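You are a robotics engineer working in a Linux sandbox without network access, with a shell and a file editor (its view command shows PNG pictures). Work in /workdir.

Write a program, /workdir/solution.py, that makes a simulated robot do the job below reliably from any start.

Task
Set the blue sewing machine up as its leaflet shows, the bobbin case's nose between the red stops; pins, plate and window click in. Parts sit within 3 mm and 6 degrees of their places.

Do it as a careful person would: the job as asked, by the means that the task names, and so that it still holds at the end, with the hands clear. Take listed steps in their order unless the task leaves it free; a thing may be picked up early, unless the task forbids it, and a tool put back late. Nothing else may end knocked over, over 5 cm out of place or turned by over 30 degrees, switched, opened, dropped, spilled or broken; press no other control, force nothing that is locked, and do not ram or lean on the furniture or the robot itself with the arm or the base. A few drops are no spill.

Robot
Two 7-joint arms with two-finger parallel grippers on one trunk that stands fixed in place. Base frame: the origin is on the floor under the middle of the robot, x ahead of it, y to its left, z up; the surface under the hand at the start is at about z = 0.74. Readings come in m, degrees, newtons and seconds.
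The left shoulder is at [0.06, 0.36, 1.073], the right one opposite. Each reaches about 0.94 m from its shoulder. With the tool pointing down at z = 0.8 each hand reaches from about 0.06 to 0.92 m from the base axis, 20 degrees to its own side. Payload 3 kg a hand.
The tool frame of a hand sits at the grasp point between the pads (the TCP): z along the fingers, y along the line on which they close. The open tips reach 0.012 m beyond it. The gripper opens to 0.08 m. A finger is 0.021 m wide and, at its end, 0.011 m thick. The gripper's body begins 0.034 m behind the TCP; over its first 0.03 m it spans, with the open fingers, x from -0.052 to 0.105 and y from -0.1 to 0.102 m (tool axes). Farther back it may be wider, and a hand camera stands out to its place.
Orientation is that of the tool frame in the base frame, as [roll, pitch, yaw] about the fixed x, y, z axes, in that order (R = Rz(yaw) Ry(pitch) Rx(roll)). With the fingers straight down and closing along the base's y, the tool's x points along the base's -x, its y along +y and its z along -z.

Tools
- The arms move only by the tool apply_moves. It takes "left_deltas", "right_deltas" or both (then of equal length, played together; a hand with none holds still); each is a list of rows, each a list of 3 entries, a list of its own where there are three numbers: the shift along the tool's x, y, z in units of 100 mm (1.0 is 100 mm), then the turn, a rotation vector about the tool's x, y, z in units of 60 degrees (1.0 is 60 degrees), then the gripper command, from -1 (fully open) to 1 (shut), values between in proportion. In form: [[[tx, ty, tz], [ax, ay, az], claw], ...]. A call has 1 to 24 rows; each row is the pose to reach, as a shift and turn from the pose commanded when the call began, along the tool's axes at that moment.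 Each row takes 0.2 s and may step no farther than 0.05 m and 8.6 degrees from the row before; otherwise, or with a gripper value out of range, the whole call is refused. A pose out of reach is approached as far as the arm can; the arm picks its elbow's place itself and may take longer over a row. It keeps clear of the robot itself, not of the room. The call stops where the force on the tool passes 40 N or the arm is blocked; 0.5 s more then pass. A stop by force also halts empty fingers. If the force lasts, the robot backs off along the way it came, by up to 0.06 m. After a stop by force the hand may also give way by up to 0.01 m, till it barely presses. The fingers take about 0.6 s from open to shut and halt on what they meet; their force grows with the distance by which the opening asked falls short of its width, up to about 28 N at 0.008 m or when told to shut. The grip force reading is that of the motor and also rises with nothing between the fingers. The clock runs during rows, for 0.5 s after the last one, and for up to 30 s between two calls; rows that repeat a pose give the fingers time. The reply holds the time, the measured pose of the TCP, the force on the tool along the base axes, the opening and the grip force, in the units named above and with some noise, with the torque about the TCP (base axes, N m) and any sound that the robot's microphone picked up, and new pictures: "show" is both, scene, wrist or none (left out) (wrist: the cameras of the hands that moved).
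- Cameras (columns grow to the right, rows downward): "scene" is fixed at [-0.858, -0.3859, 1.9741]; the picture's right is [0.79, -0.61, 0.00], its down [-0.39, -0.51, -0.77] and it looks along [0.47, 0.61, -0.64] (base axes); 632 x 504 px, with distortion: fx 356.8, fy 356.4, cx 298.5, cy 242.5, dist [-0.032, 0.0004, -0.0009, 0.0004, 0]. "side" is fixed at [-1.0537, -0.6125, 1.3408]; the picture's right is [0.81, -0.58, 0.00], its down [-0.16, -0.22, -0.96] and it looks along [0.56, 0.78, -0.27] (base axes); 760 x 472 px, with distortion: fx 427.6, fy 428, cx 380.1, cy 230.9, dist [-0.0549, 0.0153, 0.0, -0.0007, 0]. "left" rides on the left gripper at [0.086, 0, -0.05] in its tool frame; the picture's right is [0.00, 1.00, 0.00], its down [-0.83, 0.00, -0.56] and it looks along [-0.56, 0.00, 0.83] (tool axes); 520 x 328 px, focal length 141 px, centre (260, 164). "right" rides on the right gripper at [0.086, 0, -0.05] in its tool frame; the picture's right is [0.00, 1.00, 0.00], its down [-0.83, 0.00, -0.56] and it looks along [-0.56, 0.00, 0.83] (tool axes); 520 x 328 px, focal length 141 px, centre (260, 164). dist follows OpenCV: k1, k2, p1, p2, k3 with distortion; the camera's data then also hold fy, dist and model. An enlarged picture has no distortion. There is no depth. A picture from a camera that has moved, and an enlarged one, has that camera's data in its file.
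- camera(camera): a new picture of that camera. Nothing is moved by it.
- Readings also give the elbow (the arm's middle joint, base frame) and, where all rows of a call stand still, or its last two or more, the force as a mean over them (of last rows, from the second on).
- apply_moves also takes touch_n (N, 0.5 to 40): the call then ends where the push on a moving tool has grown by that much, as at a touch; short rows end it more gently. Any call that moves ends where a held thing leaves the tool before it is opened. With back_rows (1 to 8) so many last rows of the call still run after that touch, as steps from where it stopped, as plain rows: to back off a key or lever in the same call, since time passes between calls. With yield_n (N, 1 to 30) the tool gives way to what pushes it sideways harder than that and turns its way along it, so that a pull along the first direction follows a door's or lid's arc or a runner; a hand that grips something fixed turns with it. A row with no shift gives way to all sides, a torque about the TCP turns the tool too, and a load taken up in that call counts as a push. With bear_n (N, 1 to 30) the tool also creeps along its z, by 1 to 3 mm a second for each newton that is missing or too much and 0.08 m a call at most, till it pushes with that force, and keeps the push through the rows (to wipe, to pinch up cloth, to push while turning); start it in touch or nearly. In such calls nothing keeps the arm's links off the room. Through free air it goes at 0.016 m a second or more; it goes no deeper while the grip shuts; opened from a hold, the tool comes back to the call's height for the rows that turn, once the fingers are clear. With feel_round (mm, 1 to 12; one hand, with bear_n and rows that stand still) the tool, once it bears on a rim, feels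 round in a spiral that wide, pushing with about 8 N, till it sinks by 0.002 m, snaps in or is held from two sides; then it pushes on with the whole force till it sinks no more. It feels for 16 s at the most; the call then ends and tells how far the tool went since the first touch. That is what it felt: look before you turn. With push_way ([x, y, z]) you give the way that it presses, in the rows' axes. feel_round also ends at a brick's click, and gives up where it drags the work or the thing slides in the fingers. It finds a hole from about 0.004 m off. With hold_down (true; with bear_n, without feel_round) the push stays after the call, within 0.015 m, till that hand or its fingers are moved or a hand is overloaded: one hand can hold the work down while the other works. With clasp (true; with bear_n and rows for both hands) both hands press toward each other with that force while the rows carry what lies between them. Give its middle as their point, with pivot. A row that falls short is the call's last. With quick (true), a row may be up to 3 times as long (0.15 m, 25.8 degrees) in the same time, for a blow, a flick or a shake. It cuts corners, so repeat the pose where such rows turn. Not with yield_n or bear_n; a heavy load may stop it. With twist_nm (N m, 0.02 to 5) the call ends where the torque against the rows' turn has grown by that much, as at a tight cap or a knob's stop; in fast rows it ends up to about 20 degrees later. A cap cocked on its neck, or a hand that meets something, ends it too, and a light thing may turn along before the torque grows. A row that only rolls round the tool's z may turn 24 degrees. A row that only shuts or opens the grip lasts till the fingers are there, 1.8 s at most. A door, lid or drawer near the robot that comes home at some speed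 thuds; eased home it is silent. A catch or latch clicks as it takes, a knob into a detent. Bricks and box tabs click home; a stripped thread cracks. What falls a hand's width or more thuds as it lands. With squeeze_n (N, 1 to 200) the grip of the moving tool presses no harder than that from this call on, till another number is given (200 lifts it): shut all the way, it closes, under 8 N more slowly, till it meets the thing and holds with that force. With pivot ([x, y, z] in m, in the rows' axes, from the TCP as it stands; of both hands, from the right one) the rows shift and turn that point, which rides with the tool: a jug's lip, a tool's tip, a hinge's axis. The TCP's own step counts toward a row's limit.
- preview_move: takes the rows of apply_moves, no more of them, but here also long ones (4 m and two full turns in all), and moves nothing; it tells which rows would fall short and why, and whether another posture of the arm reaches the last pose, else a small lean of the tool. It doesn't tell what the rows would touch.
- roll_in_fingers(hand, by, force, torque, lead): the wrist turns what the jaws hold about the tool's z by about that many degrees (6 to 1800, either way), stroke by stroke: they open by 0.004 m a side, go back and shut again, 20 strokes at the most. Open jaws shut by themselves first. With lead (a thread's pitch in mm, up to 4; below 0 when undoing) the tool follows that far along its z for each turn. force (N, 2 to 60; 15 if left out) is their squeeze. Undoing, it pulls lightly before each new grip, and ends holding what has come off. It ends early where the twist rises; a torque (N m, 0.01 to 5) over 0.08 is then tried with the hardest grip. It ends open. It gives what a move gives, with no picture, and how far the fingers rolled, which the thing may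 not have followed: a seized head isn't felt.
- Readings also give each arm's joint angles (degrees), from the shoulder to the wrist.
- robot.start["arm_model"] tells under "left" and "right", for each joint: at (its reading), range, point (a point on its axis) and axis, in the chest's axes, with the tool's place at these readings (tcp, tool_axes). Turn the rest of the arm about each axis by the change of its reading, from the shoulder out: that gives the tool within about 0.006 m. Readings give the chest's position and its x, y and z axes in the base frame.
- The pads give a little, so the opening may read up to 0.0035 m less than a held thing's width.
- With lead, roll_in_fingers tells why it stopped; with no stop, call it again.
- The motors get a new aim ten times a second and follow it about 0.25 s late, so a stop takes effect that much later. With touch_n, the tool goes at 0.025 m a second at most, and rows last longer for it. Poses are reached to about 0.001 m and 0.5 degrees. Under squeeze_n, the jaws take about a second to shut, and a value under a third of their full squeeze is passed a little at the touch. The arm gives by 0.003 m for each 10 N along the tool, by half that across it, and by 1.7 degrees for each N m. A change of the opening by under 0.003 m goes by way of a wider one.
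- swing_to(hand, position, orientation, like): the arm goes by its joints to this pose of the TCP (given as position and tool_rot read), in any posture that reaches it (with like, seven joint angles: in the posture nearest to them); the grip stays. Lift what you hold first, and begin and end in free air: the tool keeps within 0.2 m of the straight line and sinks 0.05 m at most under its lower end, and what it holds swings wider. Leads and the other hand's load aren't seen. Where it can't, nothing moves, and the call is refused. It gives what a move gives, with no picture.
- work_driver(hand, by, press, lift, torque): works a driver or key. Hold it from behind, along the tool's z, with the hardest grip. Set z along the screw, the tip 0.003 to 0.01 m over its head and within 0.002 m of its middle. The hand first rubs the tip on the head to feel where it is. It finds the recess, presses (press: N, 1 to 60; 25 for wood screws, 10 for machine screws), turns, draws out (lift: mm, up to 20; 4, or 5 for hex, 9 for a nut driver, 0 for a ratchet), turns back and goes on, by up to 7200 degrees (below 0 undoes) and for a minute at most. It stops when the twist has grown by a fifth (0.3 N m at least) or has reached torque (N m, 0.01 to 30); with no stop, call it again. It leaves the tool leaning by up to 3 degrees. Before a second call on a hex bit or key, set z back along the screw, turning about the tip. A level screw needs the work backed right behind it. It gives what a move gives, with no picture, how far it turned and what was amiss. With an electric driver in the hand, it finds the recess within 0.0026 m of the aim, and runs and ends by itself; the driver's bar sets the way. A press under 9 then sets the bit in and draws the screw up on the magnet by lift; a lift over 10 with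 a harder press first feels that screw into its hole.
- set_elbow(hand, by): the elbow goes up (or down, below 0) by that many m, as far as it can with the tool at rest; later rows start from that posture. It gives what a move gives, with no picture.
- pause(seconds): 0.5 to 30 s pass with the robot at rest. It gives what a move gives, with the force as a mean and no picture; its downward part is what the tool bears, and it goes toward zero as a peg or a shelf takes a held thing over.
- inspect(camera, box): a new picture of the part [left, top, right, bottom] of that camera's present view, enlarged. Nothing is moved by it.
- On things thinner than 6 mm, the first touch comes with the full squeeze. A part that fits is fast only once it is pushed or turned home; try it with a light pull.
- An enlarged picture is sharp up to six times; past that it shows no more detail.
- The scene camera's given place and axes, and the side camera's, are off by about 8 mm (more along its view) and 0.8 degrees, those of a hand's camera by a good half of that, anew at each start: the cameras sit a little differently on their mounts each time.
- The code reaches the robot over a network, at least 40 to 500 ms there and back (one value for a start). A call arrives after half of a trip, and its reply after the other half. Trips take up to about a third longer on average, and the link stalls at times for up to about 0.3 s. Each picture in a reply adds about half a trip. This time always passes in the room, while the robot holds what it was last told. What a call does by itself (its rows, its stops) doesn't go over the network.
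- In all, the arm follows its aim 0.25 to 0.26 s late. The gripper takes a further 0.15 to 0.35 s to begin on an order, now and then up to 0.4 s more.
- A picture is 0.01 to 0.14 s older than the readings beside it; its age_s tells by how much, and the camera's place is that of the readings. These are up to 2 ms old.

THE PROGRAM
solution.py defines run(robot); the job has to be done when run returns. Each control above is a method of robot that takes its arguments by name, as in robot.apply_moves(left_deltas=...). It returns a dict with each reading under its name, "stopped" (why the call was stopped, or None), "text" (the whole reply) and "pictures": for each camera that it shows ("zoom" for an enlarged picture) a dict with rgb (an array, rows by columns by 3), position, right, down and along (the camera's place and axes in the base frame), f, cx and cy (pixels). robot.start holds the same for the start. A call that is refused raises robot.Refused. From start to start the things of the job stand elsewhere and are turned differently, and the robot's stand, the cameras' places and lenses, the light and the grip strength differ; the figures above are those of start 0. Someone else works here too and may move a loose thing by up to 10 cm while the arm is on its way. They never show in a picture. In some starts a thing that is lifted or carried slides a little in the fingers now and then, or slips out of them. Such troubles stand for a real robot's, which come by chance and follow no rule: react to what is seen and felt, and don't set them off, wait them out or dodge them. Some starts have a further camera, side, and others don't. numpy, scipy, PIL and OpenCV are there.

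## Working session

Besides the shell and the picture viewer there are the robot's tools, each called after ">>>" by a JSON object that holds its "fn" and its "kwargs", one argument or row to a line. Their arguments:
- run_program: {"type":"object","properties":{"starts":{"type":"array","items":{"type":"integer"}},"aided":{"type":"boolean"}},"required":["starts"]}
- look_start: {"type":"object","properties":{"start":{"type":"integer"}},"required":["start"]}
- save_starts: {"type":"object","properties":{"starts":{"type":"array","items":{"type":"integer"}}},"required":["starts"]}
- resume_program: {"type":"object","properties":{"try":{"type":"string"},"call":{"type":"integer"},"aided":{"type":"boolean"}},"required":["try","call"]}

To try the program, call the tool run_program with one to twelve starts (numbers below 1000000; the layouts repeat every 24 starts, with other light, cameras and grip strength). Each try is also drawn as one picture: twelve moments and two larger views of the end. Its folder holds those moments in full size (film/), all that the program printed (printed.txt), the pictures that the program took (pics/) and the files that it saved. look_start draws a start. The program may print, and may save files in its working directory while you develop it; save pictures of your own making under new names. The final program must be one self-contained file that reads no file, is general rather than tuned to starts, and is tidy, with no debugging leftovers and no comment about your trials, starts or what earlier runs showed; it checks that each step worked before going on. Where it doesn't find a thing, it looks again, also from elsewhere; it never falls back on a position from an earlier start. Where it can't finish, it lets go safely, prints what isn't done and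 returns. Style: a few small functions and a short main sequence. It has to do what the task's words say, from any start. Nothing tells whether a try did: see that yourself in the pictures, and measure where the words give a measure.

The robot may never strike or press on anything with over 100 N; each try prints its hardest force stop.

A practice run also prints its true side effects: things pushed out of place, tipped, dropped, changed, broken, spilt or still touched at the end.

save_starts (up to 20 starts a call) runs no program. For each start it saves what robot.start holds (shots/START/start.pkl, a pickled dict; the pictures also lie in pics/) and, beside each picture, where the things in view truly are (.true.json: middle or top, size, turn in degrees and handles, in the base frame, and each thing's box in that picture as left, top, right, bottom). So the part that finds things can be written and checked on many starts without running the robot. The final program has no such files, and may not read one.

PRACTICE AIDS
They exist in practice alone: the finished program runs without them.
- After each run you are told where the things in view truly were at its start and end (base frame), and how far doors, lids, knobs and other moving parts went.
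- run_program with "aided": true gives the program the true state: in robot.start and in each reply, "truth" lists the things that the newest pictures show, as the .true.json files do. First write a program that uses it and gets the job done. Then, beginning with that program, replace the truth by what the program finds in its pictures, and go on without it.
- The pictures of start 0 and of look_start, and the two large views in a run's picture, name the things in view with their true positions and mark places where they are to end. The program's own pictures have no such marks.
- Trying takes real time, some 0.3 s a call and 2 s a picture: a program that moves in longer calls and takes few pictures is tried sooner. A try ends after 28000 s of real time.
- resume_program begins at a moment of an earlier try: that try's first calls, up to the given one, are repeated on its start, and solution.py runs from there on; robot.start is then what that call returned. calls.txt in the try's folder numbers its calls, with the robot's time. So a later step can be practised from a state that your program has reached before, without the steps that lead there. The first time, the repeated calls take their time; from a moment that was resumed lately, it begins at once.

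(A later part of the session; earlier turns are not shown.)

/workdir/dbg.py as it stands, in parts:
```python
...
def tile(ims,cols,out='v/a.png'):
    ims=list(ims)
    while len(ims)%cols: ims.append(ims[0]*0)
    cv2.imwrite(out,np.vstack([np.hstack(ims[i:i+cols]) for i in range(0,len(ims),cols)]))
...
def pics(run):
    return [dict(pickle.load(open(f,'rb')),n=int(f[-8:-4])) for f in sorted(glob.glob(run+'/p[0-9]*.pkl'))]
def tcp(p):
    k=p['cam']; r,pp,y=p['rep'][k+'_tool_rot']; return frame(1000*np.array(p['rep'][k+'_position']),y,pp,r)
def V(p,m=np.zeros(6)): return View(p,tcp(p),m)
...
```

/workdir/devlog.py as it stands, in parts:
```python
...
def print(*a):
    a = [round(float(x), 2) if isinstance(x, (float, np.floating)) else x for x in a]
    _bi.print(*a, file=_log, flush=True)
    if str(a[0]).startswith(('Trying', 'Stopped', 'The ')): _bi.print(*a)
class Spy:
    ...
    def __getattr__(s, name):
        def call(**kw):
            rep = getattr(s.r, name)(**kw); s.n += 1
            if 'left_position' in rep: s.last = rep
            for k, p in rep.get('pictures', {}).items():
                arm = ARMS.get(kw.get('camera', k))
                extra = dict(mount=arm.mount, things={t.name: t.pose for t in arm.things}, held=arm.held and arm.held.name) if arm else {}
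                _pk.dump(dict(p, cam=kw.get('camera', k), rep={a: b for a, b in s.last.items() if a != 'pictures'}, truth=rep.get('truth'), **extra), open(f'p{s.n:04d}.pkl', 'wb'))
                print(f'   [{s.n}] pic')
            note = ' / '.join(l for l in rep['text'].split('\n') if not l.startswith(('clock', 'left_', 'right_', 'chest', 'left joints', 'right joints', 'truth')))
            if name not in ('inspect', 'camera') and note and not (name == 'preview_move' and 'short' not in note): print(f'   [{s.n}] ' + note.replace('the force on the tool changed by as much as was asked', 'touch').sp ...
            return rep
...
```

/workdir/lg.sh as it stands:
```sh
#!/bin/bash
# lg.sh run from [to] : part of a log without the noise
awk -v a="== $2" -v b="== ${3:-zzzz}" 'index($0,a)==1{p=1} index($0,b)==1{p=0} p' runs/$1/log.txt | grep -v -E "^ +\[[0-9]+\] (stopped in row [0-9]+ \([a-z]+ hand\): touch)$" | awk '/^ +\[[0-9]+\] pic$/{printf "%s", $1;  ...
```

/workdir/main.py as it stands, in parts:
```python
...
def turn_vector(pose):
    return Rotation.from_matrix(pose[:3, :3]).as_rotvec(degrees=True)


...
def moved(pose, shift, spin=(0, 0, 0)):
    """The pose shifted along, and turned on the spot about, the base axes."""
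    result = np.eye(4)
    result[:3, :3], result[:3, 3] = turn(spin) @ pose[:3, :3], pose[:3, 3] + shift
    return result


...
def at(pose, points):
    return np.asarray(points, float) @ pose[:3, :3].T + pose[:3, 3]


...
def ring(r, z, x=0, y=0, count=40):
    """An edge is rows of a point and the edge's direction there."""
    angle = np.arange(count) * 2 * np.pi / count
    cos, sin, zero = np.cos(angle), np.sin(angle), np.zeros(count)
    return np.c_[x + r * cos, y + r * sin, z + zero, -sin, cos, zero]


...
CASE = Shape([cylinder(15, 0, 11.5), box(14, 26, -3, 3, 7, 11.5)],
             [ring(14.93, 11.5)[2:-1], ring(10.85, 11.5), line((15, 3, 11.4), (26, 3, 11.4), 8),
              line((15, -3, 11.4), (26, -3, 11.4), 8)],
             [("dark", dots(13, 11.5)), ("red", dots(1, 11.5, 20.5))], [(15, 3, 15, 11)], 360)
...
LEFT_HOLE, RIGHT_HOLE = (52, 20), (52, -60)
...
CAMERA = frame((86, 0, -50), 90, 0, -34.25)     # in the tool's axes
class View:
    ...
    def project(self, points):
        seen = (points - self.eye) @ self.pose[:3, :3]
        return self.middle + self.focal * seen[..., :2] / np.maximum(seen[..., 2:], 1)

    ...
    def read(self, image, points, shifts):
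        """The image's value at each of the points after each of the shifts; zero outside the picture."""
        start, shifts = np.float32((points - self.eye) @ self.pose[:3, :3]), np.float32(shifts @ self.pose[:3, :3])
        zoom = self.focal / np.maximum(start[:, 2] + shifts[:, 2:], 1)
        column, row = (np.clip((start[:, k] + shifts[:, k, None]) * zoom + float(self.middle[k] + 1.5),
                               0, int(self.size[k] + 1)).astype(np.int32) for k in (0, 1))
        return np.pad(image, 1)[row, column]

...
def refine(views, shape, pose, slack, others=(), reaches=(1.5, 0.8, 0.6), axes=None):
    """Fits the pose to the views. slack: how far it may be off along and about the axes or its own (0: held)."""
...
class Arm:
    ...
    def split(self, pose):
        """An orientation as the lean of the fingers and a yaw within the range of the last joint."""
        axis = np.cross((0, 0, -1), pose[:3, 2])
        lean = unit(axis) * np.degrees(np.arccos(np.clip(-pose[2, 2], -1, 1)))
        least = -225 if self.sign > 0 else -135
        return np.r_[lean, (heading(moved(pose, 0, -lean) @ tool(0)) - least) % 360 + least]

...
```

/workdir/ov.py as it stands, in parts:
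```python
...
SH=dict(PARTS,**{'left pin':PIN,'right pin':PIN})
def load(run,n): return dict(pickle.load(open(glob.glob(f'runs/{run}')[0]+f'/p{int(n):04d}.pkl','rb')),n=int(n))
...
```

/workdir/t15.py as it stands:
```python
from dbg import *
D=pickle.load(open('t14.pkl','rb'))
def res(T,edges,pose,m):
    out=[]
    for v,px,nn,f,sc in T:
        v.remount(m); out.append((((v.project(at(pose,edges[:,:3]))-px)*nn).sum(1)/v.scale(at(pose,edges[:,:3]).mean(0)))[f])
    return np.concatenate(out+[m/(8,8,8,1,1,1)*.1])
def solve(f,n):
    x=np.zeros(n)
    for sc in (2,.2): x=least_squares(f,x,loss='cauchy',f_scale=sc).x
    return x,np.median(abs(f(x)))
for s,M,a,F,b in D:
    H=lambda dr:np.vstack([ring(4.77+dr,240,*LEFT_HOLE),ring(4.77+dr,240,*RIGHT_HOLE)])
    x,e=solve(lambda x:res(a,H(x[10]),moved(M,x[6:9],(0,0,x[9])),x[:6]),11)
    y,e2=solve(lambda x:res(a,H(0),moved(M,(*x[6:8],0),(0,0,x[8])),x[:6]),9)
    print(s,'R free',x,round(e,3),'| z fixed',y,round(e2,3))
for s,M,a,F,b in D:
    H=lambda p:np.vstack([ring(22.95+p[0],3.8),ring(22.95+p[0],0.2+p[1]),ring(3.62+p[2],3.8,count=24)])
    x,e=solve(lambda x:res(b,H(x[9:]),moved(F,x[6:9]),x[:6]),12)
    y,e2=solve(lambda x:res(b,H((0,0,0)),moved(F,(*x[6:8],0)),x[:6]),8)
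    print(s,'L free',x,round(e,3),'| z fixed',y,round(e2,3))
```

```bash
cd /workdir; cat > t16.py <<'E'
from dbg import *
for r in ('031_start5','031_start2'):
    P=pics('runs/'+r)
    for p in P[1:14]:
        C=tcp(p)@CAMERA; Q=np.eye(4); Q[:3,:3]=np.c_[p['right'],p['down'],p['along']]; Q[:3,3]=1000*np.array(p['position'])
        d=inv(C)@Q
        print(p['n'],p['cam'],Q[:3,3],'base',(Q-C)[:3,3],'cam',d[:3,3],turn_vector(d),p['rep']['clock'],p['rep'][p['cam']+'_tool_rot'])
print(p['right'],p['rep']['text'][:300])
E
python3 t16.py | sed 's/  */ /g' | awk 'NR<=13 || NR>24'; cat runs/031_start5/calls.txt | sed -n 5,10p
```

```text
7 right [ 733.7 -431. 1159.6] base [-0.94 -1. 0.39] cam [ 0.76 -0.55 -1.08] [-0.03 -0.1 0.04] 8.5 [179.7, 10.0, -100.0]
10 right [ 690.1 -288.4 1119.2] base [-0.49 -1.32 -0.15] cam [-1.07 -0.59 -0.71] [-0.01 0.03 -0.04] 12.3 [-179.9, 25.3, -159.9]
13 right [ 664.9 -276.8 1072.7] base [-0.5 -1.03 0.3 ] cam [-0.93 -0.38 -0.62] [-0.03 0.06 0.01] 14.8 [179.9, 0.0, -170.1]
16 right [ 683.7 -191.5 1171.7] base [-0.34 -1.16 0.2 ] cam [-1.11 0.51 0.11] [ 0.02 0.11 -0. ] 18.2 [-179.9, 0.2, 140.0]
19 right [ 490.9 -260.4 1110.7] base [-0.62 -1.2 -0.17] cam [-1.2 -0.43 -0.48] [0.06 0.07 0.03] 21.6 [-180.0, 29.9, -180.0]
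25 left [ 547.2 6.1 1100.9] base [-0.33 0.33 0.93] cam [ 0.22 0. -1.01] [-0.03 0.06 -0.07] 31.6 [180.0, -10.0, 163.2]
28 left [ 653.4 16.2 1080.1] base [-0.34 -0.11 1.3 ] cam [-0.19 0.48 -1.25] [-0.02 0. 0.03] 34.1 [-179.9, -0.2, 166.3]
31 left [ 709.5 247.1 1100.5] base [-0.18 -0.36 0.76] cam [-0.37 0.18 -0.75] [-0.01 0.07 -0. ] 37.7 [179.8, -9.6, 175.4]
34 left [ 541.8 248.7 1101.2] base [ 0.38 -0.28 0.86] cam [-0.24 0.72 -0.62] [ 0.12 0.05 -0.05] 40.7 [-179.9, -10.2, 174.1]
37 left [461.9 171.9 952.2] base [-0.06 -0.25 0.9 ] cam [-0.25 0.7 -0.57] [ 0.04 -0.05 0.02] 46.6 [-179.9, 20.1, -179.8]
40 left [633.3 254.5 984.6] base [-0.43 -0.38 0.75] cam [-0.57 0.35 -0.67] [-0.04 0.13 0.01] 49.8 [-180.0, -0.3, 140.2]
43 left [ 733.4 167.9 1039.4] base [0.07 0.69 0.99] cam [ 0.25 -0.18 -1.17] [ 0.09 0.06 -0.04] 52.8 [179.7, -9.8, 104.6]
46 left [690.6 187.5 925.8] base [-0.04 -0.25 0.65] cam [-0.25 0.4 -0.51] [0.05 0.02 0.06] 56.4 [-179.8, -0.3, 160.1]
43 left [ 694.7 118.6 1039.8] base [0.07 0.58 0.93] cam [ 0.22 -0.11 -1.07] [-0.02 0.03 0.05] 43.4 [180.0, -10.0, 105.0]
46 left [654.9 138.5 923.9] base [-0.53 0.02 0.85] cam [-0.16 0.06 -0.99] [-0.08 -0.02 -0.01] 47.4 [179.7, -0.1, 159.9]
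[0.34 0.94 0. ] clock: 47.4
left_position: [0.7362, 0.1092, 0.8729]
left_tool_rot: [179.7, -0.1, 159.9]
left_force: [0.3, -0.1, 0.1]
left_wrist_torque: [-0.01, -0.01, 0.01]
left_gripper_width: 0.0804
left_grasp_force: 0.1
left_joint angles: [9.8, 44.4, 13.7, 83.4, -12.3, 53.8, 6.9]
left_elbow: [0.3306, 0.2936, 1.24
5 5.1 s preview_move
6 8.5 s apply_moves
7 8.8 s inspect
8 9.3 s preview_move
9 12.3 s apply_moves
10 12.6 s inspect
```

```bash
cd /workdir; cat > t16.py <<'E'
exec(open('t15.py').read().split('for s,M,a,F,b in D:')[0])
RUNS=dict([(s,'031') for s in (0,2,3,5)]+[(s,'010') for s in (1,4,6,7,8,9)])
def Qof(p):
    Q=np.eye(4); Q[:3,:3]=Rotation.from_matrix(np.c_[p['right'],p['down'],p['along']]).as_matrix(); Q[:3,3]=1000*np.array(p['position']); return Q
for s,M,a,F,b in D:
    P=pics(f'runs/{RUNS[s]}_start{s}')
    H=np.vstack([ring(22.98,3.8),ring(22.98,1.0),ring(3.72,3.8,count=24)]); HH=np.vstack([ring(4.79,240,*LEFT_HOLE),ring(4.79,240,*RIGHT_HOLE)])
    out=f'{s}'
    for T,E,P0,c in ((b,H,F,'left'),(a,HH,M,'right')):
        g=lambda x:res(T,E,moved(P0,x[6:9],(0,0,x[9])),x[:6])
        x,e=solve(g,10); out+=f' | {c} rd {x[6:9]} {e:.3f}'
        ds=[]
        for t in T:
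            p=min((p for p in P if p['cam']==c),key=lambda p:norm(tcp(p)-t[0].hand)); h=Qof(p)@inv(CAMERA); ds.append((Qof(p)-tcp(p)@CAMERA)[:3,3]); t[0].hand=h
        x,e=solve(g,10); out+=f' cam {x[6:9]} {e:.3f} sd {np.std(ds,0).mean():.2f}'
    print(out)
print(repr(P[3]['right']),P[3]['position'])
E
python3 t16.py | sed 's/  */ /g'
```

```text
0 | left rd [-0.07 -0.01 -0.68] 0.120 cam [-0.1 0.12 0.06] 0.123 sd 0.15 | right rd [ 0.24 0.08 -0.17] 0.082 cam [-0.74 0.47 -0.28] 0.063 sd 0.14
2 | left rd [-0.36 -0.41 -0.2 ] 0.119 cam [-0.34 -0.36 0.29] 0.093 sd 0.20 | right rd [-0.22 -0.44 1.42] 0.066 cam [-0.26 0.52 -0.77] 0.066 sd 0.20
3 | left rd [-0.19 0.16 -0.69] 0.152 cam [-0.15 0.16 -0.26] 0.111 sd 0.19 | right rd [-0.24 0.02 0.42] 0.082 cam [ 0.33 -0.41 -0.89] 0.072 sd 0.20
5 | left rd [-0.13 -0.02 -1.08] 0.155 cam [ 0.06 -0.2 0.57] 0.111 sd 0.25 | right rd [ 0.08 -0.24 1.37] 0.101 cam [-0.22 -0.79 -0.38] 0.060 sd 0.18
1 | left rd [-0.55 -0.02 -0.84] 0.135 cam [-0.49 0.26 -0.09] 0.139 sd 0.41 | right rd [ 0.03 -0.29 0.81] 0.094 cam [ 0.56 0.37 -0.25] 0.064 sd 0.29
4 | left rd [ 0.22 -0.07 -0.61] 0.126 cam [ 0.46 -0.12 0.27] 0.115 sd 0.19 | right rd [ 0.09 -0.22 0.35] 0.101 cam [ 0.49 -0.76 -0.48] 0.076 sd 0.19
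6 | left rd [-0.35 0.63 0.22] 0.095 cam [ 0.05 0.35 -0.28] 0.106 sd 0.18 | right rd [-0.18 -0.1 -0.74] 0.091 cam [ 0.91 0.52 -0.22] 0.098 sd 0.28
7 | left rd [-0.62 -0.24 -1.44] 0.116 cam [-0.33 -0.39 0.29] 0.154 sd 0.16 | right rd [-0.05 -0.48 0.59] 0.075 cam [ 0.33 0.1 -0.37] 0.081 sd 0.24
8 | left rd [ 0.07 -0.05 -0.15] 0.105 cam [-0.41 -0.24 -0.13] 0.115 sd 0.22 | right rd [ 0.19 -0.08 -0.06] 0.082 cam [-0.7 0.33 0.12] 0.060 sd 0.18
9 | left rd [-0.05 0.32 0.09] 0.101 cam [-0.12 0.3 -0.13] 0.099 sd 0.19 | right rd [-0.12 -0.05 0.35] 0.090 cam [-0.37 -0.69 -0.8 ] 0.070 sd 0.19
array([-0.35, 0.94, 0. ]) [ 0.63 -0.25 1.12]
```

```bash
cd /workdir; for s in 0 2 3 5; do echo "start $s: $(grep -E "pressed|put down|lowered" runs/031_start$s/log.txt | sed 's/  */ /g' | paste -sd' ')"; done; ./lg.sh 031_start2 window | tail -32 | cut -c1-140
```

```text
start 0:  lowered [ 0.26 0.36 10.2 ]  pressed [ 0.01 -0.7 -0.3 ] 0  lowered [-0.37 0.7 2.7 ]  pressed [ 0.21 0.3 -0.4 ] 0  lowered [-0.05 0.18 8.03]  lowered [4.45 2.08 2.33]  pressed [0.01 0.1 0.1 ] 0  lowered [ 0.45 -0.55 5.2 ]  pressed [-0.29 -0.85 0.8 ] 1  put down [-0.33 -0.03 -0. ]  lowered [-0.49 0.06 0.97]
start 2:  lowered [ 0.11 -0.14 10.45]  pressed [-0.5 0.86 -1.92] 0  lowered [-0.25 -0.11 2.16]  pressed [-0.6 -0.54 -1.82] 0  lowered [-0.58 -0.74 7.01]  lowered [-10.18 3.26 1.21]  pressed [-0.5 0.06 -0.02] 0  lowered [-0.62 -0.49 5.36]  pressed [-0.1 -0.92 -0.52] 0  put down [ 0.1 -0.66 -0.34]  lowered [-3.58 -2.53 6.47]  lowered [-3.48 -2.33 2.27]  lowered [-11.88 2.67 0.07]
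start 3:  lowered [ 0.44 -0.62 9.74]  pressed [-0.87 -0.96 -1.1 ] 0  lowered [ 0.48 -0.29 1.7 ]  pressed [ 0.23 -0.96 -1.1 ] 0  lowered [-0.44 0.61 7.3 ]  lowered [3.06 1.91 1.6 ]  pressed [ 1.23 -0.66 -0.6 ] 0  lowered [-0.23 -0.03 4.9 ]  pressed [-0.77 0.05 0.2 ] 1
start 5:  lowered [ 0.66 -0.03 10.01]  pressed [-0.53 -0.83 -1.75] 0  put down [ 0.72 0.03 -0.1 ]  lowered [-0.01 -0.09 1.45]  pressed [-0.23 0.17 0.05] 0  lowered [0.3 0.07 6.39]  lowered [5.1 0.97 1.89]  pressed [-0.03 -1.13 0.25] 0  lowered [ 0.43 -0.22 4.66]  pressed [ 0.07 0.32 -1.05] 0  put down [ 0.04 -0.28 0.11]
[220]spot window 0.64
Trying again: neither hand can get at the window.
   [222] stops so far: 2, the hardest at 40 N
   [224] stops so far: 2, the hardest at 40 N
[225]spot window 0.6
   [227] stops so far: 2, the hardest at 40 N
[228]   [230] stops so far: 2, the hardest at 40 N
[231]   [233] stops so far: 2, the hardest at 40 N
[234]   [236] stops so far: 2, the hardest at 40 N
[237]spot window 0.6
Trying again: the window was not found.
   [239] stops so far: 2, the hardest at 40 N
   [241] stops so far: 2, the hardest at 40 N
[242]   [244] stops so far: 2, the hardest at 40 N
[245]   [247] stops so far: 2, the hardest at 40 N
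[248]   [250] stops so far: 2, the hardest at 40 N
[251]spot window 0.81
   [253] stops so far: 2, the hardest at 40 N
  left way (0, -50, (0, 0)) 2.4 (180, -50, (0, 0)) 4.6
[254]  measure window [ -4.5  -10.43   0.  ] 0.5 0.05
Trying again: the window is not where it was.
   [256] stops so far: 2, the hardest at 40 N
   [258] stops so far: 2, the hardest at 40 N
[259]spot window 0.6
   [261] stops so far: 2, the hardest at 40 N
[262]   [264] stops so far: 2, the hardest at 40 N
[265]   [267] stops so far: 2, the hardest at 40 N
[268]   [270] stops so far: 2, the hardest at 40 N
[271]spot window 0.67
Stopped: the window could not be fitted. Not fitted: window, attachment, right pin, left pin, left felt, right felt, spool, cone, bare bobbi
   [273] stops so far: 2, the hardest at 40 N
== end: call 273, clock 457, cpu 142
```

```bash
cd /workdir; sed -i "s/'right joints', 'truth')/'right joints', 'truth', 'stops so far')/" devlog.py; grep -v "stops so far: ., the hardest at 40 N$" runs/031_start2/log.txt | grep -B12 -A3 "hardest" | grep -v pic | cut -c1-190 | head -50; grep -E "measure bobbin case|held" runs/031_start2/log.txt
```

```text
  held 21.1 agree 0.27 0.73 shift 0.95 [ 0.83 -0.89 -0.62] [-0.   -2.07 -0.02]
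   [173] stopped in row 8 (left hand): touch
  put down [ 0.1  -0.66 -0.34]
  left way (0, 27, (0, 0)) 12.0 (0, 27, (0, 0)) 12
  measure window [-0.39 -0.82  0.  ] -0.4 0.8
  measure window [-1.91  0.18  0.  ] 1.3 0.68
  width 21.1
  held 21.1 agree 0.2 0.54 shift 1.42 [ 0.75 -0.54 -0.63] [-0.04 -9.08  0.03]
   [189] stopped in row 5 (left hand): touch
   [190] stops so far: 1, the hardest at 40 N / stopped in row 3 (left hand): the force on the tool passed its limit at 40 N (the readings are from after the stop)
   [191] stops so far: 2, the hardest at 40 N / stopped in row 3 (left hand): the force on the tool passed its limit at 40 N (the readings are from after the stop)
   [194] stops so far: 2, the hardest at 40 N / stopped in row 4 (left hand): touch
  lowered [-3.58 -2.53  6.47]
   [195] the left tool went since the first touch: [0.0, 0.0009, -0.0004] / heard: snap / stops so far: 2, the hardest at 40 N / stopped in row 3 (left hand): it sank and bears again, or is 
   [196] stops so far: 2, the hardest at 40 N / stopped in row 2 (left hand): touch
  lowered [-3.48 -2.33  2.27]
  lowered [-11.88   2.67   0.07]
Trying again: the left hand has no clear way to [644. -95. 864.].
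  held 41.2 agree 0.28 0.44 shift 3.48 [ 3.79 -0.13 -4.45] [-0.03 11.18  0.02]
  measure bobbin case [-1.   -0.07  0.  ] 3.0 0.85
  measure bobbin case [-1.16 -1.96  0.  ] 0.8 0.77
  held 29.0 agree 0.24 0.7 shift 1.19 [ 2.2  -0.56 -1.5 ] [-0.    1.11 -0.01]
  held 18.0 agree 0.09 0.42 shift 1.46 [ 1.87 -0.76 -1.37] [ 0.01  9.38 -0.01]
  held 22.5 agree 0.12 0.57 shift 2.8 [-0.83  0.14 -2.54] [0.   0.63 0.  ]
  held 21.1 agree 0.27 0.73 shift 0.95 [ 0.83 -0.89 -0.62] [-0.   -2.07 -0.02]
  held 21.1 agree 0.2 0.54 shift 1.42 [ 0.75 -0.54 -0.63] [-0.04 -9.08  0.03]
   [195] the left tool went since the first touch: [0.0, 0.0009, -0.0004] / heard: snap / stops so far: 2, the hardest at 40 N / stopped in row 3 (left hand): it sank and bears again, or is held from two sides
```

```bash
cd /workdir; grep -B1 -h "measure bobbin case" runs/031_start{2,5}/log.txt | paste -sd' ' | sed 's/  */ /g'; grep -B1 -h "measure window" runs/031_start{0,2}/log.txt | paste -sd' '| sed 's/  */ /g'; cat > t17.py <<'E'
from ov import *
ims=[]
for run,n,name,z in (('031_start5',121,'bobbin case',738.9),('031_start2',86,'bobbin case',739.8),('031_start5',219,'window',738.9),('031_start3',169,'window',752.3)):
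    p=load(run,n); v=V(p,p['mount']); sh=SH[name]; pose=p['things'][name].copy(); pose[2,3]=z
    pose=refine([v],sh,pose,(3,3,0,0,0,5)); 
    # rectify on the top plane
    for h in ([11.5] if sh is CASE else [10]):
        g=np.mgrid[30:-22:-1/12,22:-22:-1/12]; pts=at(pose,np.stack([g[0],g[1],g[0]*0+h],-1).reshape(-1,3)); px=v.project(pts).reshape(*g[0].shape,2).astype(np.float32)
        im=cv2.remap(np.clip(p['rgb']*(170/np.percentile(v.rgb,90)),0,255).astype(np.uint8)[...,::-1].copy(),px[...,0],px[...,1],cv2.INTER_CUBIC)
        for e in sh.edges:
            for x,y,zz in e[:,:3]:
                if abs(zz-h)<.5: cv2.circle(im,(int((22-y)*12),int((30-x)*12)),1,(0,255,0),-1)
        ims.append(cv2.resize(im,None,fx=.72,fy=.72,interpolation=cv2.INTER_AREA))
tile(ims,4)
E
python3 t17.py
```

```text
 [85] pic measure bobbin case [-1. -0.07 0. ] 3.0 0.85 [88] pic measure bobbin case [-1.16 -1.96 0. ] 0.8 0.77 -- [86] pic measure bobbin case [1.31 2.38 0. ] 1.4 0.86 [89] pic measure bobbin case [-0.2 0.15 0. ] 0.3 0.86 -- [103] pic measure bobbin case [-0.86 -1.5 0. ] -0.1 0.86 [106] pic measure bobbin case [-1.88 -0.07 0. ] 3.4 0.62 -- [121] pic measure bobbin case [-1.42 0.52 0. ] 0.0 0.74 [124] pic measure bobbin case [-2.65 0.46 0. ] -5.9 0.56
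 [158] pic measure window [0.35 0.48 0. ] 1.9 0.83 [161] pic measure window [-0.64 -0.3 0. ] 1.2 0.74 -- [174] pic measure window [-0.58 -0.06 0. ] 0.2 0.89 [177] pic measure window [-0.34 0.16 0. ] 2.2 0.76 -- [161] pic measure window [ 1.27 -0.19 0. ] -1.2 0.76 [164] pic measure window [-1.99 -0.52 0. ] 13.2 0.74 -- [178] pic measure window [-0.39 -0.82 0. ] -0.4 0.8 [181] pic measure window [-1.91 0.18 0. ] 1.3 0.68 -- [254] pic measure window [ -4.5 -10.43 0. ] 0.5 0.05Traceback (most recent call last):
  File "/workdir/t17.py", line 4, in <module>
    p=load(run,n); v=V(p,p['mount']); sh=SH[name]; pose=p['things'][name].copy(); pose[2,3]=z
  File "/workdir/ov.py", line 6, in load
    def load(run,n): return dict(pickle.load(open(glob.glob(f'runs/{run}')[0]+f'/p{int(n):04d}.pkl','rb')),n=int(n))
                                             ~~~~^^^^^^^^^^^^^^^^^^^^^^^^^^^^^^^^^^^^^^^^^^^^^^^^^^^^^^^^
FileNotFoundError: [Errno 2] No such file or directory: 'runs/031_start2/p0086.pkl'
```

View /workdir/v/a.png

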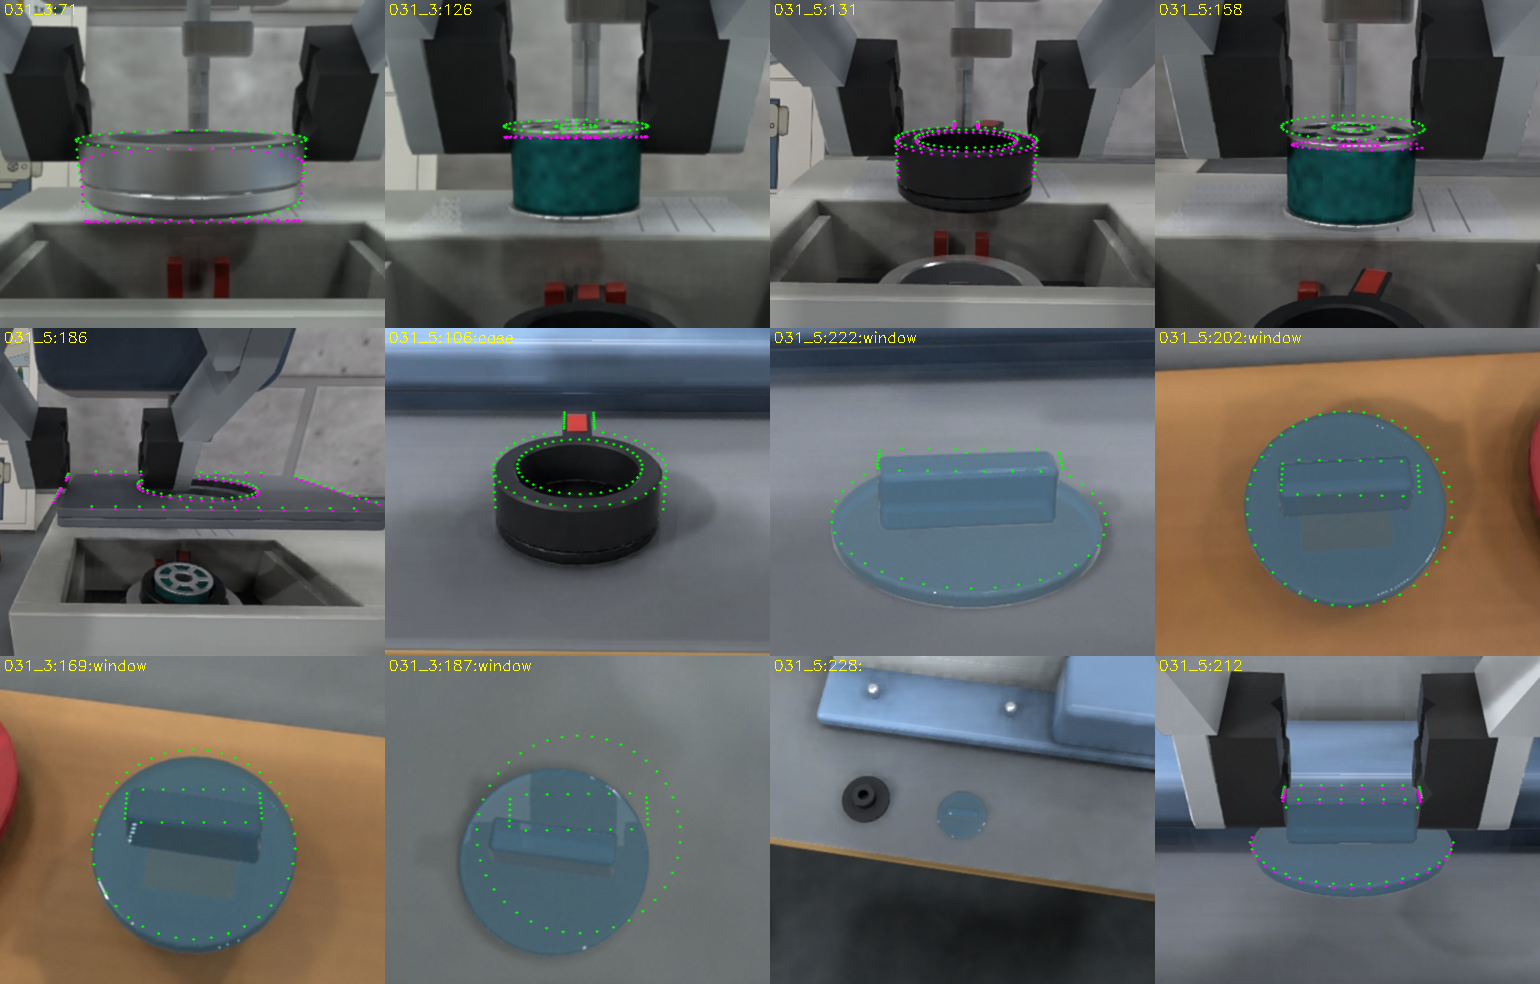

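```bash
cd /workdir; sed -i "s/('031_start2',86,/('031_start2',85,/" t17.py; python3 t17.py && echo ok
```

```text
ok
```

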